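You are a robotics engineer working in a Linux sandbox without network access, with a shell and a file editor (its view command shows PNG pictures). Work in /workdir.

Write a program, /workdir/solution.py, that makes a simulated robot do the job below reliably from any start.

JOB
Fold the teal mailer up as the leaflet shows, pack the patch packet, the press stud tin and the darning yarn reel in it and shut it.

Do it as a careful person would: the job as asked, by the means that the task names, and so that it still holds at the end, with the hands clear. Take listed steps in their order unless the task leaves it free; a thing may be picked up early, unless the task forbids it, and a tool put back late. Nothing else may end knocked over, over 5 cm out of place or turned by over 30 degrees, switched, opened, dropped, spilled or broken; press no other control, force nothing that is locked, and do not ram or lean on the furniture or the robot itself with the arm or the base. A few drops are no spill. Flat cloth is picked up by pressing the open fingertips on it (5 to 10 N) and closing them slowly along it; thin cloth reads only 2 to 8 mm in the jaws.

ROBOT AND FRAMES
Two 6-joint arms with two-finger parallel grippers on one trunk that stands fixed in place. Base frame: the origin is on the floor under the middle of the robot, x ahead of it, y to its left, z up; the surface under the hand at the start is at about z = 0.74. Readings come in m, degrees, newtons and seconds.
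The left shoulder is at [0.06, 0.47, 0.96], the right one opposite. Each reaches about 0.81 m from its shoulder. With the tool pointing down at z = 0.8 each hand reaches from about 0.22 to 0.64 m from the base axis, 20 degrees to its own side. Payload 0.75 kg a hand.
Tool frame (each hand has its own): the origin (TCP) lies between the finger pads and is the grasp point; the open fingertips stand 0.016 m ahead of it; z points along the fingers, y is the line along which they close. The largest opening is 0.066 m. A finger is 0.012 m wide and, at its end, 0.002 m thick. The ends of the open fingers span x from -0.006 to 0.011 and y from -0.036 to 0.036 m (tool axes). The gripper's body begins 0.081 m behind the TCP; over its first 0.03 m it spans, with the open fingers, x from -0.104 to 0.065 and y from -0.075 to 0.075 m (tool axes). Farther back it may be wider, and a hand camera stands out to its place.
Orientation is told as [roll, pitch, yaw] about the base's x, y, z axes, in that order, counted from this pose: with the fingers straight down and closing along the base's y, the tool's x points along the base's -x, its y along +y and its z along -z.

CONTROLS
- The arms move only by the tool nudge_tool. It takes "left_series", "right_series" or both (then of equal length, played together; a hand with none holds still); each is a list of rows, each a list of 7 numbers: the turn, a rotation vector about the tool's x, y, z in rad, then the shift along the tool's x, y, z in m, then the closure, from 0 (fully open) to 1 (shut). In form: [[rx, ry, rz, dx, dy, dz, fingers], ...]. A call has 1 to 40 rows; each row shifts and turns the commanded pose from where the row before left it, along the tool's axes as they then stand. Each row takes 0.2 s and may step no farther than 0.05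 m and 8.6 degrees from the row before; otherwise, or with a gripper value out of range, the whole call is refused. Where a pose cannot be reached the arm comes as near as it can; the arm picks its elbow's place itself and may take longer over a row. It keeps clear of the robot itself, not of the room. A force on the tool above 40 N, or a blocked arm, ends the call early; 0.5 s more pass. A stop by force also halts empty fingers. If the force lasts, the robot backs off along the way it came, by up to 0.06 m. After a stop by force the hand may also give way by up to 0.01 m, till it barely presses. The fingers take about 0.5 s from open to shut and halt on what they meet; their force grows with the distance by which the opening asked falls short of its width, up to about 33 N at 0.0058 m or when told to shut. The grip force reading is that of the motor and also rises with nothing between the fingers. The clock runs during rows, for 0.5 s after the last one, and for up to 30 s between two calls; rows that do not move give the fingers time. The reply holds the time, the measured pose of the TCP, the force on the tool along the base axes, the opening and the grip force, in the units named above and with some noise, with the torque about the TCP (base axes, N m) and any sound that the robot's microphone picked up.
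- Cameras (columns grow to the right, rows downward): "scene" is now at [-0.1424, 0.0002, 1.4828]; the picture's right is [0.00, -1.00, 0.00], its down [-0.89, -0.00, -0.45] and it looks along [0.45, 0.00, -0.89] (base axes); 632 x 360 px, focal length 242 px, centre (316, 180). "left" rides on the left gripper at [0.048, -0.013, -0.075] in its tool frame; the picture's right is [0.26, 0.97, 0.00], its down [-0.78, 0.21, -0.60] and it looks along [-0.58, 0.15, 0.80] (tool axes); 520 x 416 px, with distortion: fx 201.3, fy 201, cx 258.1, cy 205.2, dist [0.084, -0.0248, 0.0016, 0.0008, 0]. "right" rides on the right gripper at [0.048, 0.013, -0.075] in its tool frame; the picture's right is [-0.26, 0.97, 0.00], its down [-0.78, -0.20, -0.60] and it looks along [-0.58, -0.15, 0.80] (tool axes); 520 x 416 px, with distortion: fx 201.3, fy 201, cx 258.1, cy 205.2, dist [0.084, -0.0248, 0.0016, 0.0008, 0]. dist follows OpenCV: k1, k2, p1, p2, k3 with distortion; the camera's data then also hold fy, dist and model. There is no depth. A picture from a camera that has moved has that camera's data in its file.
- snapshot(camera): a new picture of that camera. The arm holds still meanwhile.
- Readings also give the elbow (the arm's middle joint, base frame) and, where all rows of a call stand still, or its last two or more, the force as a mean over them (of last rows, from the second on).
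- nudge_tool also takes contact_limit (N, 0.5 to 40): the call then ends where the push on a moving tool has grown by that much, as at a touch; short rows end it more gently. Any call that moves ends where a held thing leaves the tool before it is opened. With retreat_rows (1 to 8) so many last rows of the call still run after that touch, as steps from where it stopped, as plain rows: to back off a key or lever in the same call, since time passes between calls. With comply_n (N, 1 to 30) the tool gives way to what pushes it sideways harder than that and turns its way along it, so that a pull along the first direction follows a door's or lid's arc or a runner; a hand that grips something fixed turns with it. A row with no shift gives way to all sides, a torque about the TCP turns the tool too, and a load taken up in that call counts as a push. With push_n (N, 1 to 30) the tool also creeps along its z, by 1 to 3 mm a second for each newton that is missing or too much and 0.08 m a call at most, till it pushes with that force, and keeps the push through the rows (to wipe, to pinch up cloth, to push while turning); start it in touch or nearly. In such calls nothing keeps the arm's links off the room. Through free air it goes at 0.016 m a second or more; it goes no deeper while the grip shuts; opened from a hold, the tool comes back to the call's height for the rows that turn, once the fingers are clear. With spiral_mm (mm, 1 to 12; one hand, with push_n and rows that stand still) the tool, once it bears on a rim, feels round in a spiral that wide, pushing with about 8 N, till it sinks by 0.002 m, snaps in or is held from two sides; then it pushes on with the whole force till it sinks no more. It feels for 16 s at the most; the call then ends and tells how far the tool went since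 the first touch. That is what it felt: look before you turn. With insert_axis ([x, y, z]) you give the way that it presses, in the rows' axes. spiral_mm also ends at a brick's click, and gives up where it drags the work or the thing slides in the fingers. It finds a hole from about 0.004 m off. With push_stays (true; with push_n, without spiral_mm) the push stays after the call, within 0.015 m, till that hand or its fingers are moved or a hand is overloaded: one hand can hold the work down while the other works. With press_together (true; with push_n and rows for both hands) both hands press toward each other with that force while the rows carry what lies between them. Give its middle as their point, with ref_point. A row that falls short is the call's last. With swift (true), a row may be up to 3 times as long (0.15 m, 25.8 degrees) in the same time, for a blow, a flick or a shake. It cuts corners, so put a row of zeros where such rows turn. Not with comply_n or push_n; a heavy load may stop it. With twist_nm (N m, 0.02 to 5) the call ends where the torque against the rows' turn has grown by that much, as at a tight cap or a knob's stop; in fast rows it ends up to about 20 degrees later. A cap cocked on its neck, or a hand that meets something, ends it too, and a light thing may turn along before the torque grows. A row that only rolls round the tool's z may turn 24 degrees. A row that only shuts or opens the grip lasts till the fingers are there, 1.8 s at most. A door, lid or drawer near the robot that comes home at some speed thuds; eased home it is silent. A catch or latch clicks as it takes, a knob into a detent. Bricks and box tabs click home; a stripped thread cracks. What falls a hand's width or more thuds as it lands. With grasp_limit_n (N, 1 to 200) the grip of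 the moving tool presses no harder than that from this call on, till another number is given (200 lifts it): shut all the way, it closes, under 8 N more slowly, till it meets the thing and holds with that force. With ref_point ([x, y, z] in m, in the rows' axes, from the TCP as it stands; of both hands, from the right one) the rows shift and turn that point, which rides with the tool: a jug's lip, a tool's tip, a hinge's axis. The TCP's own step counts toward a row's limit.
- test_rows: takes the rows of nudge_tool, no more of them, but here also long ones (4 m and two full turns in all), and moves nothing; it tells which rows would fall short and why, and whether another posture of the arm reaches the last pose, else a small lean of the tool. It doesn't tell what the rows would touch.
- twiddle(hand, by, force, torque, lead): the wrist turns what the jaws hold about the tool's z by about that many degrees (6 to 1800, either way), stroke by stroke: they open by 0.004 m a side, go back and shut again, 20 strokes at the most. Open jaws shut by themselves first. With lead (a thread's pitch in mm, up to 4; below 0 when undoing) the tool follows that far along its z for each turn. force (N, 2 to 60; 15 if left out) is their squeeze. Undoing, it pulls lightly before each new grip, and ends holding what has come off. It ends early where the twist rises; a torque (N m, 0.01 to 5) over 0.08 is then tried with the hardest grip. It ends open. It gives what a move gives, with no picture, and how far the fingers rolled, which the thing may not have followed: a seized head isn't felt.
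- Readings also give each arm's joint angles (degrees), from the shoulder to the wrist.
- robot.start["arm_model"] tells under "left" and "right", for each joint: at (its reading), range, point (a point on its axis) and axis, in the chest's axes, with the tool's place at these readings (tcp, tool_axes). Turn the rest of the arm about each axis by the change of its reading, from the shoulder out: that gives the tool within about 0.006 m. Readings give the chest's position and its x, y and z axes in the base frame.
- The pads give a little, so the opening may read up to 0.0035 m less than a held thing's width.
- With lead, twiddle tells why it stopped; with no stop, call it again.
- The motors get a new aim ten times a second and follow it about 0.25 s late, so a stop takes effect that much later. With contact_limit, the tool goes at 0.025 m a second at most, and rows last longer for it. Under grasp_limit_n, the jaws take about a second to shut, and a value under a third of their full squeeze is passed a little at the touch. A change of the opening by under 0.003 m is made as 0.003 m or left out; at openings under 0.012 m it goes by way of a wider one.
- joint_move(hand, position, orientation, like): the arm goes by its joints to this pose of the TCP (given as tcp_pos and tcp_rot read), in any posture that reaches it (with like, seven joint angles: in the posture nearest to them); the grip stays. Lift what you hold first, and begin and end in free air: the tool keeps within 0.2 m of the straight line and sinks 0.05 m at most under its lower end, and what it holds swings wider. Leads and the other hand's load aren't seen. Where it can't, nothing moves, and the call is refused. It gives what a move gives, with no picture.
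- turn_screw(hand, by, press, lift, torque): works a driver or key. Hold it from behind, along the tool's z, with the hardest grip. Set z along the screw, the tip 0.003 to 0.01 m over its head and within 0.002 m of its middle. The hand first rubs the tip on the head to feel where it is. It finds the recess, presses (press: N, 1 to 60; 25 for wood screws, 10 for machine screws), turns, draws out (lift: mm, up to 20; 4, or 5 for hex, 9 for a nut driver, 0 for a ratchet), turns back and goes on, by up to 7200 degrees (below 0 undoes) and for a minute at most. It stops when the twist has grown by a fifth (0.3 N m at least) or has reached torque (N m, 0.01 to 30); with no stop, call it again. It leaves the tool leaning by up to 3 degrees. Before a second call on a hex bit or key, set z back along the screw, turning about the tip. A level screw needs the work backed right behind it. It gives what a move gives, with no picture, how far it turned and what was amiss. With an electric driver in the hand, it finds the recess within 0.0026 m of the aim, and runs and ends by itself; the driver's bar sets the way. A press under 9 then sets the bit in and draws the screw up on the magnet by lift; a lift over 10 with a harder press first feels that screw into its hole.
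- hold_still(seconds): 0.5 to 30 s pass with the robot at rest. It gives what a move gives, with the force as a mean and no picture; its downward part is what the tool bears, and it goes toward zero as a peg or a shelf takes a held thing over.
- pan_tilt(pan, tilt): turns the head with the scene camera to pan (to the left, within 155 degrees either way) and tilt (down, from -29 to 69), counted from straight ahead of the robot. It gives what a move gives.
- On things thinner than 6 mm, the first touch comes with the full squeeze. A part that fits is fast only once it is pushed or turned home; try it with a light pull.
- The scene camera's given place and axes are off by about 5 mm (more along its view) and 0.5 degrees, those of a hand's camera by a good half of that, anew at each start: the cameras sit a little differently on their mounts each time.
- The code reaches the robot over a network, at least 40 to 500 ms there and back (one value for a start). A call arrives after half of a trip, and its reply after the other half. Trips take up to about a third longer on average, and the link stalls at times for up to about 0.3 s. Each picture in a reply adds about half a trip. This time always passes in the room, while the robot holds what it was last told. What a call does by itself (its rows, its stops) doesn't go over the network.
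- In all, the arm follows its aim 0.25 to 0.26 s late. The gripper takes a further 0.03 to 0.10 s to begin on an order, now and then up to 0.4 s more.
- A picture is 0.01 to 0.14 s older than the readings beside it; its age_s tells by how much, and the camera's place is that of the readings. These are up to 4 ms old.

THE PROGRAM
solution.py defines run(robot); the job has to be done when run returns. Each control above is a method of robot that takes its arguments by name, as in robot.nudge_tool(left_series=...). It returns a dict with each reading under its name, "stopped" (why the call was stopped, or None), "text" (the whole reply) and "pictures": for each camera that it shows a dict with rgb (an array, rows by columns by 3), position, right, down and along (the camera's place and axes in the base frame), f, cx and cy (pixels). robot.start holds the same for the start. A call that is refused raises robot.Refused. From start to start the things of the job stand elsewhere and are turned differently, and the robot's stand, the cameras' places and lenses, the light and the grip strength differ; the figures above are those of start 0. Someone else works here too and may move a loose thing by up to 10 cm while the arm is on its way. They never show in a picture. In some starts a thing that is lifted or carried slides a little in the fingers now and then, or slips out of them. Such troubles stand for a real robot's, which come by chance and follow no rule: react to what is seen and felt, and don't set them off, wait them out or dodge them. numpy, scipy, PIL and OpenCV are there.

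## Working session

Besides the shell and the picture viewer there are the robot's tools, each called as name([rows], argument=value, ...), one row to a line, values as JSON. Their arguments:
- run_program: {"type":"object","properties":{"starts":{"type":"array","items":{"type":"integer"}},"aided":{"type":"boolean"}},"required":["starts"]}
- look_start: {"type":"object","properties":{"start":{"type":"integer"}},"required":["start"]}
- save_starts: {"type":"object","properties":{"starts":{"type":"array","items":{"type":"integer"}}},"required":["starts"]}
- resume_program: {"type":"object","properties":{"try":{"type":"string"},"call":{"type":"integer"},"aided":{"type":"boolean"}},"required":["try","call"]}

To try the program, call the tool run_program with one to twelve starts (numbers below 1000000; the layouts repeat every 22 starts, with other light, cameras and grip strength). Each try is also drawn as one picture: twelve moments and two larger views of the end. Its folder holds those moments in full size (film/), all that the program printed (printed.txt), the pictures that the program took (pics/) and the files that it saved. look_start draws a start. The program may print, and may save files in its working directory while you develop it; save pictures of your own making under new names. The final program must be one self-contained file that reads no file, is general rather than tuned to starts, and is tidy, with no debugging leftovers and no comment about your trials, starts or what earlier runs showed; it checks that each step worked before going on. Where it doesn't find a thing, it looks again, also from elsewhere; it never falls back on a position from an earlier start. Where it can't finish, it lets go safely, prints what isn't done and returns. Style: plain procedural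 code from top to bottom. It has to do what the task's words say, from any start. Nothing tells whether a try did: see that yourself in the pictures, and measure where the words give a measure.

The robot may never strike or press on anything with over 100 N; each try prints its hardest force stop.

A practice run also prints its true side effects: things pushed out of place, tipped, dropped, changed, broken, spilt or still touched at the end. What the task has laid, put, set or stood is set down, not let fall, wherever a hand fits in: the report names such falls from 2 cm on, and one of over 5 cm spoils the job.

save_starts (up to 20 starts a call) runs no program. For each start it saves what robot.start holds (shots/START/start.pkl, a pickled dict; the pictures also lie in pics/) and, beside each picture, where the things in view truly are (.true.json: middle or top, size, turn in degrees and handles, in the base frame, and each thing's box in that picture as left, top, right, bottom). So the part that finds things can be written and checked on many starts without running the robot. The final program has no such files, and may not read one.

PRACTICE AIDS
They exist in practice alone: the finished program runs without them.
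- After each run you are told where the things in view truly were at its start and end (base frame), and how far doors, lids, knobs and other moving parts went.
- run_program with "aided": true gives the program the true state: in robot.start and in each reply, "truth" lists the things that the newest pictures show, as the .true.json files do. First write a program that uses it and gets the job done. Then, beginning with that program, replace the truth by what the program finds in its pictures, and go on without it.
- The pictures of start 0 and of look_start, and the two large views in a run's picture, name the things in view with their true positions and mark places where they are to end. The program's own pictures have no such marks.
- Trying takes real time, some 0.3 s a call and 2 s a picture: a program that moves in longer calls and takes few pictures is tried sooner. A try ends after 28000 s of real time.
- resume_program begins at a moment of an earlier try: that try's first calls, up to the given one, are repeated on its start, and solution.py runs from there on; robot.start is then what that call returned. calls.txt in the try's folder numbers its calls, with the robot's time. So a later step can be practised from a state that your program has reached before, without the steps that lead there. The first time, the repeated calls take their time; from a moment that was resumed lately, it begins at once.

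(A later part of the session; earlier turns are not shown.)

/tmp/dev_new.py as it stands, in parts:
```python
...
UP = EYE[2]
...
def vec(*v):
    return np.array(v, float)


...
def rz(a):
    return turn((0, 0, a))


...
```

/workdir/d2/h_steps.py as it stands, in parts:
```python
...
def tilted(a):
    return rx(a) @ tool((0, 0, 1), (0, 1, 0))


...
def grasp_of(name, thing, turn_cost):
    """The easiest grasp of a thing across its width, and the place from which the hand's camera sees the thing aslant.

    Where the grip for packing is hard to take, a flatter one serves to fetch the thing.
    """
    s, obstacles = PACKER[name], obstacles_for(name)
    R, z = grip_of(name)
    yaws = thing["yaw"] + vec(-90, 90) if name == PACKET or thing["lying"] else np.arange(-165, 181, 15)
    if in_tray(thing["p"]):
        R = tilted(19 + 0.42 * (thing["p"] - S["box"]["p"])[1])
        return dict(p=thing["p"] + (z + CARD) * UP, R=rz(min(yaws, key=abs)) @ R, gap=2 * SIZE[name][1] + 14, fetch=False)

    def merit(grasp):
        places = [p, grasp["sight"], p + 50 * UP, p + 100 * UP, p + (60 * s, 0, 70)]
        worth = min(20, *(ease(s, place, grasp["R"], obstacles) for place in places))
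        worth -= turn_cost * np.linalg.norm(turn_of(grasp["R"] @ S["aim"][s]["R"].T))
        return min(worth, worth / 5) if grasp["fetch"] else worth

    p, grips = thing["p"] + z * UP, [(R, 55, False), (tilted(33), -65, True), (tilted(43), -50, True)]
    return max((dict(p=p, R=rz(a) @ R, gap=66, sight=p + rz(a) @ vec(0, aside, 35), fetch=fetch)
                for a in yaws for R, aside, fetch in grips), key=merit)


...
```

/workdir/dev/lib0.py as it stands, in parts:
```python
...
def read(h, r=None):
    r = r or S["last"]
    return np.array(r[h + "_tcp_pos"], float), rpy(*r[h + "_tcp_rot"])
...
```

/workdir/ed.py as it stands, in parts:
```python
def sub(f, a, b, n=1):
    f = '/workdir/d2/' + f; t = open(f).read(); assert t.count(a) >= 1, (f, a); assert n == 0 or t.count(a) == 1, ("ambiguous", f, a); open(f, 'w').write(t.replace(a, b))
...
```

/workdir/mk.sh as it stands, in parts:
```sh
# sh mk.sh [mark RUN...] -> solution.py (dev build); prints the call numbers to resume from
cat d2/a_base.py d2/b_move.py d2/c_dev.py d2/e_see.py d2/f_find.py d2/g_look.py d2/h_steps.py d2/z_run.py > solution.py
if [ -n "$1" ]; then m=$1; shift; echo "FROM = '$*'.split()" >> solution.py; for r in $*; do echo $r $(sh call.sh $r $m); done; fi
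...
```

```bash
cd /workdir && python3 - <<'E'
exec(open('ed.py').read())
F='h_steps.py'
sub(F,'''    p, grips = thing["p"] + z * UP, [(R, 55, False), (tilted(33), -65, True), (tilted(43), -50, True)]
    return max((dict(p=p, R=rz(a) @ R, gap=66, sight=p + rz(a) @ vec(0, aside, 35), fetch=fetch)
                for a in yaws for R, aside, fetch in grips), key=merit)''','''    p, grips = thing["p"] + z * UP, [(R, (0, 55, 35), False), *((tilted(-a), (0, 0, 60), True) for a in (22, 32, 42))]
    return max((dict(p=p, R=rz(a) @ R, gap=66, sight=p + rz(a) @ sight, fetch=fetch) for a in yaws for R, sight, fetch in grips), key=merit)''')
sub(F,'worth / 5','worth / 8')
E
sh mk.sh && cp solution.py /tmp/dev_new.py && cp final_062.py solution.py && export OMP_NUM_THREADS=1 OPENBLAS_NUM_THREADS=1 && time python3 d2/far.py /tmp/dev_new.py 600 | tail -50
```

```text
17 patch  [-114.  512.] 54 d575 t58 {'box': -10}
7 patch  [-185.  446.] 70 d479 t27 {'q4': -2, 'raised the patch packet lies awkwardly': -1}
13 patch  [-157.  269.] 66 d376 t53 {'joint': -5}
3 patch  [-144.  458.] 63 d514 t32 {'joint': -82, 'q4': -5, 'jump': -27, 'box': -5, 'raised the patch packet lies awkwardly': -1}
13 patch  [-193.  391.] 66 d431 t29 {'joint': -5, 'q4': -5, 'jump': -11, 'raised the patch packet lies awkwardly': -1}
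3 patch  [-157.  478.] 63 d521 t55 {'joint': -125, 'q4': -5, 'jump': -27, 'box': -12}
10 patch  [-225.  540.] 76 d538 t25 {'raised the patch packet lies awkwardly': -1}
3 patch  [-176.  450.] 63 d488 t25 {'raised the patch packet lies awkwardly': -1}
3 patch  [-188.  402.] 63 d443 t25 {'raised the patch packet lies awkwardly': -1}
10 patch  [-264.  531.] 76 d513 t24 {'raised the patch packet lies awkwardly': -1}
13 patch  [-211.  277.] 66 d337 t52 {'joint': -5}
13 patch  [-207.  266.] 66 d333 t52 {'joint': -5}
17 patch  [-95. 518.] 54 d591 t58 {'box': -7}
3 darnin [140. 512.] -11 d559 t32 {'joint': -3}
3 patch  [-172.  504.] 63 d534 t25 {'box': -5, 'raised the patch packet lies awkwardly': -1}
10 darnin [151. 504.] 28 d546 t32 {'joint': -3}
17 patch  [-126.  496.] 54 d555 t57 {'box': -17}
10 patch  [-295.  582.] 76 d550 t25 {'raised the patch packet lies awkwardly': -1}
4 patch  [-182.  379.] 71 d430 t52 {'q4': -2}
17 patch  [-140.  486.] 54 d539 t57 {'box': -13}
13 patch  [-190.  382.] 66 d426 t29 {'joint': -5, 'q4': -5, 'jump': -6, 'raised the patch packet lies awkwardly': -1}
3 patch  [-217.  395.] 63 d419 t30 {'box': -1}
3 patch  [-226.  562.] 63 d558 t25 {'raised the patch packet lies awkwardly': -1}
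23 of 600 bad; long: 10
real	2m7.838s
user	4m8.343s
sys	0m0.418s
```

```bash
cd /workdir && cmp solution.py final_062.py && echo same && wc -l solution.py d2/*.py
```

```text
same
  1538 solution.py
   205 d2/a_base.py
   199 d2/b_move.py
   134 d2/c_dev.py
   282 d2/d_steps.py
    98 d2/dry.py
   235 d2/e_see.py
   135 d2/f_find.py
    57 d2/fake.py
    49 d2/far.py
   122 d2/g_look.py
   648 d2/h_steps.py
     6 d2/mkf.py
     9 d2/q.py
    11 d2/r1.py
     4 d2/r10.py
    35 d2/r11.py
    29 d2/r2.py
    16 d2/r3.py
     6 d2/r4.py
    21 d2/r5.py
    22 d2/r6.py
    14 d2/r7.py
     5 d2/r8.py
    19 d2/r9.py
     9 d2/t1.py
    13 d2/t10.py
     8 d2/t11.py
     9 d2/t12.py
     5 d2/t2.py
    12 d2/t3.py
    15 d2/t4.py
    20 d2/t5.py
    21 d2/t6.py
     7 d2/t7.py
    13 d2/t8.py
    14 d2/t9.py
    43 d2/vt.py
    31 d2/x1.py
    73 d2/z_run.py
  4192 total
```

```bash
cd /workdir && diff -r d2_062 d2 --exclude=__pycache__ | head -400
```

```text
diff -r '--exclude=__pycache__' d2_062/a_base.py d2/a_base.py
19c19
< TABLE_EDGE = 223.0
---
> TABLE_EDGE, TABLE_BACK = 223.0, 690.0
diff -r '--exclude=__pycache__' d2_062/c_dev.py d2/c_dev.py
9c9
< KEEP = ("command", "joints", "aim", "heading", "trim", "hold", "box", "arm", "mount", "droop", "things", "doubt", "widths", "fresh", "gauge", "truebox", "trueitems", "step")
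---
> KEEP = ("command", "joints", "aim", "heading", "trim", "hold", "box", "arm", "mount", "droop", "things", "doubt", "widths", "fetching", "fresh", "gauge", "truebox", "trueitems", "step")
diff -r '--exclude=__pycache__' d2_062/f_find.py d2/f_find.py
112c112
<     patch[(below < TABLE_EDGE + 8) | (below > 690)] = 0
---
>     patch[(below < TABLE_EDGE + 8) | (below > TABLE_BACK)] = 0
Only in d2: far.py
diff -r '--exclude=__pycache__' d2_062/h_steps.py d2/h_steps.py
324,325c324,332
< HAND_SHAPE = np.array([(0, y, z) for y, z in ((36, 0), (-36, 0), (42, -25), (-42, -25), (70, -110), (-70, -110), (0, -200))]
<                       + [(-100, 0, -120), (-50, 0, -120), (55, 0, -100)], float)
---
> 
> # The open hand as blocks: their spans along the tool's x, y and z from the fingertips.
> HAND_BLOCKS = np.array([((-12, 12), (-42, 42), (-30, 0)), ((-22, 28), (-56, 56), (-97, -30)), ((-24, 20), (-75, 75), (-127, -97)),
>                         ((-28, 28), (-32, 32), (-238, -127)), ((20, 65), (-27, 27), (-114, -89)), ((-111, -30), (-21, 21), (-156, -112))])
> HAND_CORNERS = np.array([(x, y, z) for xs, ys, zs in HAND_BLOCKS for x in xs for y in ys for z in zs])
> 
> 
> def tilted(a):
>     return rx(a) @ tool((0, 0, 1), (0, 1, 0))
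330c337
<     return rx(19 + 0.42 * BERTH[name][1]) @ tool((0, 0, 1), (0, 1, 0)), SIZE[name][2] / 2 - 2
---
>     return tilted(19 + 0.42 * BERTH[name][1]), SIZE[name][2] / 2 - 2
348c355
<     """How far a pose is from the arm's limits and from obstacles."""
---
>     """How far a pose is from the arm's limits, from obstacles, from the robot and from the back of the table."""
351,354c358,361
<     hand = p + HAND_SHAPE @ R.T
<     room = np.linalg.norm(hand[:, None] - obstacles, axis=2).min(initial=100)
<     off_robot = min(np.maximum(hand[:, 1] - 205, hand[:, 2] - 135).min(), np.linalg.norm((hand - shoulder(s))[:, :2], axis=1).min() - 150)
<     return min(*(JOINT_HIGH - q), *(q - JOINT_LOW), q[4] - 12, reach / 3, room / 2 - 4, off_robot / 2)
---
>     local, hand = ((obstacles - p) @ R)[:, None], p + HAND_CORNERS @ R.T
>     room = np.maximum(HAND_BLOCKS[..., 0] - local, local - HAND_BLOCKS[..., 1]).max(2).min(initial=100)
>     off_robot = min(np.maximum(hand[:, 1] - 195, hand[:, 2] - 115).min(), np.linalg.norm((hand - shoulder(s))[:, :2], axis=1).min() - 135)
>     return min(*(JOINT_HIGH - q), *(q - JOINT_LOW), q[4] - 12, reach / 3, room / 2, off_robot / 2, (TABLE_BACK - p[1]) / 3)
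361,362c368,372
< def grasp_of(name, thing):
<     """The easiest grasp of a thing: across its width, and the nearest to how the hand is turned."""
---
> def grasp_of(name, thing, turn_cost):
>     """The easiest grasp of a thing across its width, and the place from which the hand's camera sees the thing aslant.
> 
>     Where the grip for packing is hard to take, a flatter one serves to fetch the thing.
>     """
367,371c377,387
<         R = rx(19 + 0.42 * (thing["p"] - S["box"]["p"])[1]) @ tool((0, 0, 1), (0, 1, 0))
<         return dict(p=thing["p"] + (z + CARD) * UP, R=rz(min(yaws, key=abs)) @ R, gap=2 * SIZE[name][1] + 14)
<     merit = lambda R: min(20, *(ease(s, thing["p"] + (z + up) * UP, R, obstacles) for up in (0, 100)))
<     R = max((rz(a) @ R for a in yaws), key=lambda R: merit(R) - np.linalg.norm(turn_of(R @ S["aim"][s]["R"].T)) / 100)
<     return dict(p=thing["p"] + z * UP, R=R, gap=66)
---
>         R = tilted(19 + 0.42 * (thing["p"] - S["box"]["p"])[1])
>         return dict(p=thing["p"] + (z + CARD) * UP, R=rz(min(yaws, key=abs)) @ R, gap=2 * SIZE[name][1] + 14, fetch=False)
> 
>     def merit(grasp):
>         places = [p, grasp["sight"], p + 50 * UP, p + 100 * UP, p + (60 * s, 0, 70)]
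>         worth = min(20, *(ease(s, place, grasp["R"], obstacles) for place in places))
>         worth -= turn_cost * np.linalg.norm(turn_of(grasp["R"] @ S["aim"][s]["R"].T))
>         return min(worth, worth / 8) if grasp["fetch"] else worth
> 
>     p, grips = thing["p"] + z * UP, [(R, (0, 55, 35), False), *((tilted(-a), (0, 0, 60), True) for a in (22, 32, 42))]
>     return max((dict(p=p, R=rz(a) @ R, gap=66, sight=p + rz(a) @ sight, fetch=fetch) for a in yaws for R, sight, fetch in grips), key=merit)
379c395
<         grasp = grasp_of(name, thing)
---
>         grasp = grasp_of(name, thing, 0.01)
383,384c399
<             aslant = grasp["p"] + 55 * unit(grasp["R"][:, 0] * (1, 1, 0)) + 35 * UP
<             move({s: [dict(grasp, p=vec(300 * s, thing["p"][1], 150), wrist=1), above(grasp, 90), dict(p=aslant), {}]})
---
>             move({s: [dict(grasp, p=vec(300 * s, min(thing["p"][1], 560), 150), wrist=1), above(grasp, 90), dict(p=grasp["sight"]), {}]})
387,388c402,404
<             grasp = grasp_of(name, thing)
<             move({s: [above(grasp, 35, wrist=1), dict(grasp, rows=3)]})
---
>             grasp = grasp_of(name, thing, 0.1)
>             dev_note("grasp", name, grasp["p"], grasp["fetch"], turn_of(grasp["R"] @ tilted(0).T))
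>             move({s: [above(grasp, 35, wrist=1), dict(grasp, rows=4)]})
394c410
<                 S["widths"][s] = width
---
>                 S["widths"][s], S["fetching"] = width, grasp["fetch"]
433c449
<     """Takes a thing, just clear of the table, to the nearest free spot that it can get to in a straight line."""
---
>     """Takes a held thing, just clear of the table, to the nearest free spot in easy reach that it can get to in a straight line."""
435,436c451
<     pick_up(name)
<     here, R = S["aim"][s]["p"], S["aim"][s]["R"]
---
>     here, R = vec(*S["aim"][s]["p"][:2], grip_of(name)[1]), S["aim"][s]["R"]
438c453
<     spots = [vec(x * s, y, here[2]) for x in range(200, 420, 10) for y in range(280, 600, 10)]
---
>     spots = [vec(x * s, y, here[2]) for x in range(200, 420, 10) for y in range(280, 560, 10) if np.hypot(x - 470, y - 60) < 510]
453a469
>             pick_up(name)
476a493,496
>     if S["fetching"]:
>         set_aside(name)
>         pick_up(name)
>     require(not S["fetching"], "the %s lies awkwardly" % name)
```

```bash
cd /workdir && sed -n 315,530p d2/h_steps.py && cat d2/far.py && cat d2/z_run.py
```

```text
            return
        slide_tray()
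    require(False, "the tray does not come to stand square")


# ---------------------------------------------------------------- the things

PACKER = {PACKET: LEFT, TIN: RIGHT, REEL: RIGHT}
BERTH = {PACKET: (-41, 6), TIN: (38, 19), REEL: (5, -19)}

# The open hand as blocks: their spans along the tool's x, y and z from the fingertips.
HAND_BLOCKS = np.array([((-12, 12), (-42, 42), (-30, 0)), ((-22, 28), (-56, 56), (-97, -30)), ((-24, 20), (-75, 75), (-127, -97)),
                        ((-28, 28), (-32, 32), (-238, -127)), ((20, 65), (-27, 27), (-114, -89)), ((-111, -30), (-21, 21), (-156, -112))])
HAND_CORNERS = np.array([(x, y, z) for xs, ys, zs in HAND_BLOCKS for x in xs for y in ys for z in zs])


def tilted(a):
    return rx(a) @ tool((0, 0, 1), (0, 1, 0))


def grip_of(name):
    """The tool's axes and the fingertips' height for a thing in the tray; the hand leans away from the nearer wall."""
    return tilted(19 + 0.42 * BERTH[name][1]), SIZE[name][2] / 2 - 2


def radius_of(name):
    return np.hypot(*SIZE[name][:2]) if name == PACKET else SIZE[name][0]


def obstacles_for(name):
    """Points on the mailer's raised parts and on the other things."""
    points = [p0 + RIM[RIM_PANEL == k] @ R0.T for k, (p0, R0) in enumerate(frames(S["box"]).values())]
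    for other, thing in S["things"].items():
        if other != name:
            points.append([thing["p"] + rz(a) @ vec(radius_of(other), 0, SIZE[other][2]) for a in range(0, 360, 30)])
    points = np.vstack(points)
    return points[points[:, 2] > 10]


def ease(s, p, R, obstacles):
    """How far a pose is from the arm's limits, from obstacles, from the robot and from the back of the table."""
    q = postures(s, p, R)[0]
    reach = 605 - np.linalg.norm(p - WRIST * R[:, 2] - shoulder(s))
    local, hand = ((obstacles - p) @ R)[:, None], p + HAND_CORNERS @ R.T
    room = np.maximum(HAND_BLOCKS[..., 0] - local, local - HAND_BLOCKS[..., 1]).max(2).min(initial=100)
    off_robot = min(np.maximum(hand[:, 1] - 195, hand[:, 2] - 115).min(), np.linalg.norm((hand - shoulder(s))[:, :2], axis=1).min() - 135)
    return min(*(JOINT_HIGH - q), *(q - JOINT_LOW), q[4] - 12, reach / 3, room / 2, off_robot / 2, (TABLE_BACK - p[1]) / 3)


def in_tray(p):
    return S["box"]["left top"] > 45 and (abs((p - S["box"]["p"]) @ S["box"]["R"]) < (85, 53, 60)).all()


def grasp_of(name, thing, turn_cost):
    """The easiest grasp of a thing across its width, and the place from which the hand's camera sees the thing aslant.

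    Where the grip for packing is hard to take, a flatter one serves to fetch the thing.
    """
    s, obstacles = PACKER[name], obstacles_for(name)
    R, z = grip_of(name)
    yaws = thing["yaw"] + vec(-90, 90) if name == PACKET or thing["lying"] else np.arange(-165, 181, 15)
    if in_tray(thing["p"]):
        R = tilted(19 + 0.42 * (thing["p"] - S["box"]["p"])[1])
        return dict(p=thing["p"] + (z + CARD) * UP, R=rz(min(yaws, key=abs)) @ R, gap=2 * SIZE[name][1] + 14, fetch=False)

    def merit(grasp):
        places = [p, grasp["sight"], p + 50 * UP, p + 100 * UP, p + (60 * s, 0, 70)]
        worth = min(20, *(ease(s, place, grasp["R"], obstacles) for place in places))
        worth -= turn_cost * np.linalg.norm(turn_of(grasp["R"] @ S["aim"][s]["R"].T))
        return min(worth, worth / 8) if grasp["fetch"] else worth

    p, grips = thing["p"] + z * UP, [(R, (0, 55, 35), False), *((tilted(-a), (0, 0, 60), True) for a in (22, 32, 42))]
    return max((dict(p=p, R=rz(a) @ R, gap=66, sight=p + rz(a) @ sight, fetch=fetch) for a in yaws for R, sight, fetch in grips), key=merit)


def pick_up(name):
    s, width = PACKER[name], 2 * SIZE[name][1]
    above = lambda grasp, up, **more: dict(grasp, p=grasp["p"] + up * UP, **more)
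    for _ in range(5):
        thing = find(name)
        grasp = grasp_of(name, thing, 0.01)
        if in_tray(thing["p"]):
            move({s: [parked(s), dict(grasp, p=vec(250 * s, 330, 130), wrist=1), dict(p=grasp["p"] + (0, -20, 100))]})
        else:
            move({s: [dict(grasp, p=vec(300 * s, min(thing["p"][1], 560), 150), wrist=1), above(grasp, 90), dict(p=grasp["sight"]), {}]})
            thing = thing if dev_dry() else find_in(snap(s), name, thing["p"], (35, 35))
        if thing:
            grasp = grasp_of(name, thing, 0.1)
            dev_note("grasp", name, grasp["p"], grasp["fetch"], turn_of(grasp["R"] @ tilted(0).T))
            move({s: [above(grasp, 35, wrist=1), dict(grasp, rows=4)]})
            settle(s, within=2, tries=1)
            play({s: [dict(S["aim"][s], gap=0)] * 8}, grasp_limit_n=7.5)
            dev_note(name, "gap", round(gap(s), 1))
            dev_peek()
            if dev_dry() or -8 < gap(s) - width < 3:
                S["widths"][s], S["fetching"] = width, grasp["fetch"]
                return
            open_hand(s, grasp["gap"])
        move({s: [*outward(s, 100), parked(s)]})
    require(False, "the %s could not be picked up" % name)


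def outward(s, lift):
    """Goals that lift a hand and take it to its side, where it is free to turn."""
    x, y, z = S["aim"][s]["p"]
    return [dict(p=vec(x, y, z + lift)), dict(p=vec(s * max(s * x, 300), y, z + lift))]


def open_hand(s, opening):
    """Opens the fingers, and only then lifts the limit on their force."""
    opened = dict(S["aim"][s], gap=min(opening, 66))
    play({s: [opened] * 4})
    play({s: [opened]}, grasp_limit_n=200)


def set_down(s, way_in, way_out):
    move({s: [*way_in[:-1], dict(way_in[-1], rows=4), dict(rows=2)]})
    dev_peek()
    open_hand(s, S["widths"].pop(s) + 6)
    move({s: [*way_out, parked(s)]})


def in_the_way(p, radius):
    """Whether a thing there would be met by the blank on its way to the table's edge, or by the later work."""
    if abs(p[0]) < (265 if p[1] < HOME + 90 + radius else 150) + radius:
        return True
    for u in np.linspace(0, 1, 6):
        rim = RIM @ rz(u * yaw_of(S["box"])).T + u * S["box"]["p"] + (1 - u) * vec(0, BRINK, 0)
        if np.linalg.norm((rim - p)[:, :2], axis=1).min() < radius + 22:
            return True
    return False


def set_aside(name):
    """Takes a held thing, just clear of the table, to the nearest free spot in easy reach that it can get to in a straight line."""
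    s = PACKER[name]
    here, R = vec(*S["aim"][s]["p"][:2], grip_of(name)[1]), S["aim"][s]["R"]
    obstacles = obstacles_for(name)
    spots = [vec(x * s, y, here[2]) for x in range(200, 420, 10) for y in range(280, 560, 10) if np.hypot(x - 470, y - 60) < 510]
    spots.sort(key=lambda p: np.linalg.norm(p - here))
    merit = lambda p: min(ease(s, here + u * (p - here), R, obstacles) + 8 * (1 - u) for u in (0.25, 0.5, 0.75, 1))
    apart = lambda p: np.linalg.norm((obstacles - p)[:, :2], axis=1).min(initial=100) > radius_of(name) + 25
    free = [p for p in spots if apart(p) and not in_the_way(p, radius_of(name) + 10)]
    require(free, "there is no room to set the %s aside" % name)
    spot = max(free[:60], key=lambda p: min(merit(p), 10) - np.linalg.norm(p - here) / 20)
    set_down(s, [dict(p=here + 10 * UP), dict(p=spot + 10 * UP), dict(p=spot)], [dict(p=spot + 70 * UP)])
    S["things"][name]["p"] = spot * (1, 1, 0)


def make_room():
    for name in PACKER:
        find(name)
    for name in PACKER:
        if in_the_way(S["things"][name]["p"], radius_of(name)):
            pick_up(name)
            set_aside(name)


def lies_in_tray(view, name):
    """Whether something other than teal card shows where a thing's top should be."""
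    x, y = BERTH[name]
    spots = [on("base", (x + dx, y + dy, CARD + SIZE[name][2]))["p"] for dx in range(-12, 13, 4) for dy in range(-12, 13, 4)]
    share = (tealness(colours(view, project(view, np.array([spots])))) < 0.08).mean()
    dev_note("in tray", name, round(share, 2))
    return share > 0.3


def pack(name):
    s, (x, y) = PACKER[name], BERTH[name]
    R, z = grip_of(name)
    put = lambda up, dy=0: on("base", (x, y + dy, CARD + z + up), R)
    if s not in S["widths"]:
        centre_tray()
        p = find(name)["p"]
        if in_tray(p) and (name == REEL or np.linalg.norm(p - put(-z)["p"]) < 10):
            del S["things"][name]
            return
        pick_up(name)
    if S["fetching"]:
        set_aside(name)
        pick_up(name)
    require(not S["fetching"], "the %s lies awkwardly" % name)
    way = [dict(p=S["aim"][s]["p"] + 25 * UP)]
    if not in_tray(S["aim"][s]["p"]):
        move({s: [*outward(s, 55), on("base", (290 * s, 0, z + 55), R, wrist=1), on("base", (190 * s, -20, z + 75), R)]})
        dev_fault("carry " + name)
        look(s)
        way = [on("base", (170 * s, -20, z + 85), R), put(80, -20)]
        dev_over("over " + name, s, way)
    set_down(s, [*way, put(25, -3), put(0)], [put(30, -3), put(85, -20), on("base", (290 * s, -20, 140))])
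    del S["things"][name]
    if dev_dry(): return
    require(lies_in_tray(look()[0], name), "the %s is not in the tray" % name)


# ---------------------------------------------------------------- the lid

def crease_wings():
    """Both hands pinch the lid's wings and bend them inward, first together, then each far over."""
    grips = {s: (side(s, "wing"), vec(107 * s, 176, MID), tool((s * cos(65), sin(65), 0), (s, 0, 0))) for s in HAND}
    centre_tray()
    pinch(grips, 60, 40)
    wings = lambda left, right: shaped(**{"left wing": left, "right wing": right})
    for shape in (wings(55, 55), wings(106, 55), wings(55, 106)):
        follow(shape, push={s: (-2 * s, 0, 0) for s in HAND})
        wait(2.5)
        dev_peek()
        dev_fault("wings")
    follow(dict(wings(62, 62), p=vec(0, TRAY_HOME - 5, 0), R=EYE), dict(wings(60, 60), p=vec(0, TRAY_HOME - 5, 0), R=EYE))
    let_go(HAND, 50, 16)
    bent({side(s, "wing"): 58 for s in HAND}, 8)
    look(LEFT, RIGHT)


def squeeze_wings():
    """With one finger behind the lid, the other folds each wing nearly flat, so that it stays square."""
# python3 d2/far.py FILE N [seed]: dry-runs pack() for things displaced by up to 10 cm; prints the worst margins
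import sys, json, glob, multiprocessing as mp
FILE, N = sys.argv[1], int(sys.argv[2]); SEED = int(sys.argv[3]) if len(sys.argv) > 3 else 0
src = open('/workdir/d2/dry.py').read().split("import os\n")[0]; sys.argv = sys.argv[:2]; exec(src)
cv2.setNumThreads(1)
LAY = []
for n in range(20):
    T = json.load(open(glob.glob('/workdir/shots/%d/pics/*scene*.true.json' % n)[0])); T = T if isinstance(T, list) else [x for x in T.values() if isinstance(x, list)][0]
    LAY.append({t["name"]: (to_table(t["centre"]) * (1, 1, 0), t["yaw"] + 90) for t in T if t["name"] in SIZE})
OUT = []
def dev_check(tracks, shapes):
    F = frames(S["box"]); C = np.vstack([SAMP[k][::3] @ F[k][1].T + F[k][0] for k in PANELS])
    others = [t["p"] + rz(a) @ vec(radius_of(k), 0, z) for k, t in S["things"].items() if k != S["now"] for a in range(0, 360, 30) for z in (2, SIZE[k][2])]
    for s, track in tracks.items():
        q0 = S["joints"][s]
        for a in track:
            P = hpts(s, max(3, round(a["gap"]))); W = P @ a["R"].T + a["p"]; q = ik(s, a["p"], a["R"], q0)
            m = dict(reach=605 - np.linalg.norm(a["p"] - WRIST * a["R"][:, 2] - shoulder(s)), joint=np.minimum(JOINT_HIGH - q, q - JOINT_LOW).min(), q4=abs(q[4]) - 8,
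                     jump=25 - abs(q - q0).max(), table=W[P[:, 2] < -45, 2].min() - 10, plat=np.maximum(W[:, 1] - 179, W[:, 2] - 95).min())
            if not in_tray(a["p"]) and (abs(a["p"][0]) > 110 or a["p"][1] > 440 or a["p"][2] < 50): m["box"] = dist(s, a, C, "frmcb")[0] - 2
            if others and a["p"][2] < 70: m["things"] = dist(s, a, np.array(others), "frmcb")[0]
            q0 = q
            for k, v in m.items(): S["worst"][k] = min(S["worst"].get(k, 99), v)
def find(name): return S["things"][name]
def one(case):
    n, name, p, yaw = case
    begin(Fake()); S["worst"] = {}; S["now"] = name
    S["box"] = dict(flat_box(0, 372), front=89, back=89, **{side(s, k): 90 for s in HAND for k in ("outer", "top", "inner", "front ear", "back ear")})
    order = list(PACKER); S["things"] = {k: dict(p=v[0], yaw=v[1], lying=False) for k, v in LAY[n].items() if order.index(k) > order.index(name)}
    S["things"][name] = dict(p=p, yaw=yaw, lying=False)
    for s in HAND: take_over(s)
    move({s: [dict(parked(s), gap=66)] for s in HAND}); S["worst"] = {}; t0 = S["reply"]["t"]
    try: pack(name)
    except RuntimeError as e: S["worst"]["raised " + str(e)] = -1
    return case, S["worst"], S["reply"]["t"] - t0
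rng = np.random.default_rng(SEED); cases = []
while len(cases) < N:
    n = rng.integers(20); name = list(PACKER)[rng.integers(3)]
    if name not in LAY[n]: continue
    p, yaw = LAY[n][name]; p = p + rz(rng.uniform(0, 360)) @ vec(rng.uniform(40, 100), 0, 0)
    r = radius_of(name)
    if p[1] < TABLE_EDGE + r or (abs(p[0]) < 100 + r and abs(p[1] - 372) < 60 + r) or any(np.linalg.norm(p - v[0]) < r + radius_of(k) + 8 for k, v in LAY[n].items() if k != name): continue
    cases.append((n, name, p, yaw))
with mp.Pool() as pool: R = pool.map(one, cases)
bad = 0
for (n, name, p, yaw), w, t in R:
    b = {k: round(v) for k, v in w.items() if v < -0.5}
    if b: bad += 1; print(n, name[:6], p[:2].round(), round(yaw), "d%d" % np.linalg.norm((p - shoulder(PACKER[name]))[:2]), "t%d" % t, b)
print(bad, "of", N, "bad; long:", sum(t > 55 for _, _, t in R))


# ---------------------------------------------------------------- the job

def retreat(aim):
    """A goal back along the fingers, but upward as far as that would bring the wrist too near to the robot."""
    goal, room = backed(aim, 60), max(backed(aim, WRIST)["p"][1] - 170, 0)
    return dict(goal, p=goal["p"] + max(aim["p"][1] - goal["p"][1] - room, 0) * vec(0, 1, 1))


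def draw_back():
    """After a mishap: forgets lost grips and parks each hand that neither carries a thing nor holds the mailer up."""
    for s in list(S["widths"]):
        if gap(s) < 0.4 * S["widths"][s] or S["hold"].get(s, ("front",))[0] not in ("front", "lid"):
            del S["widths"][s]
            S["hold"].pop(s, None)
    for s in HAND:
        if s not in S["widths"]:
            take_over(s)
            open_hand(s, gap(s) + 22)
            move({s: [retreat(S["aim"][s])]})
            move({s: [*outward(s, 30), parked(s)]})


def put_everything_down():
    if S["hold"]:
        follow(shaped(p=vec(0, HOME, 1), R=EYE))
        let_go(list(S["hold"]), 60, 30, lift=14)
    for s in list(S["widths"]):
        up, aside = outward(s, 60)
        set_down(s, [up, aside, dict(p=vec(*aside["p"][:2], 10))], [aside])
    draw_back()


def attempt(step, arguments=(), creases=()):
    """Whether a step worked within a few tries. creases: those that may have sprung back after a mishap."""
    for again in range(4):
        try:
            if again:
                draw_back()
                look_afresh(creases)
            step(*arguments)
            return True
        except (RuntimeError, S["robot"].Refused) as trouble:
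            print("Trouble:", trouble)
            dev_peek()
            mark("trouble")
    return False


STEPS = [
    ("find the flat mailer", calibrate, (), []),
    ("raise the front and back walls", raise_walls, (), ["front", "back"]),
    *(("fold in the %s %s ear" % (HAND[s], wall), fold_ear, (s, wall), ["front"]) for s in HAND for wall in ("back", "front")),
    *(("roll and lock the %s wall" % HAND[s], lock_wall, (s,), ["front", side(s, "outer"), side(s, "top")]) for s in (RIGHT, LEFT)),
    *(("pack the " + name, pack, (name,), []) for name in PACKER),
    ("crease the lid's wings", crease_wings, (), ["left wing", "right wing"]),
    ("fold in the lid's wings", squeeze_wings, (), []),
    ("tuck the flap in and shut the lid", shut_lid, (), []),
]
FROM = []


def run(robot):
    begin(robot)
    for i, (_, *step) in enumerate(STEPS):
        if dev_skip(i): continue
        if not dev_attempt(*step):
            attempt(put_everything_down)
            print("Not done:", "; ".join(words for words, *_ in STEPS[i:]))
            return
        mark(MARKS[i])
    print("The mailer is folded, packed and shut.")
```

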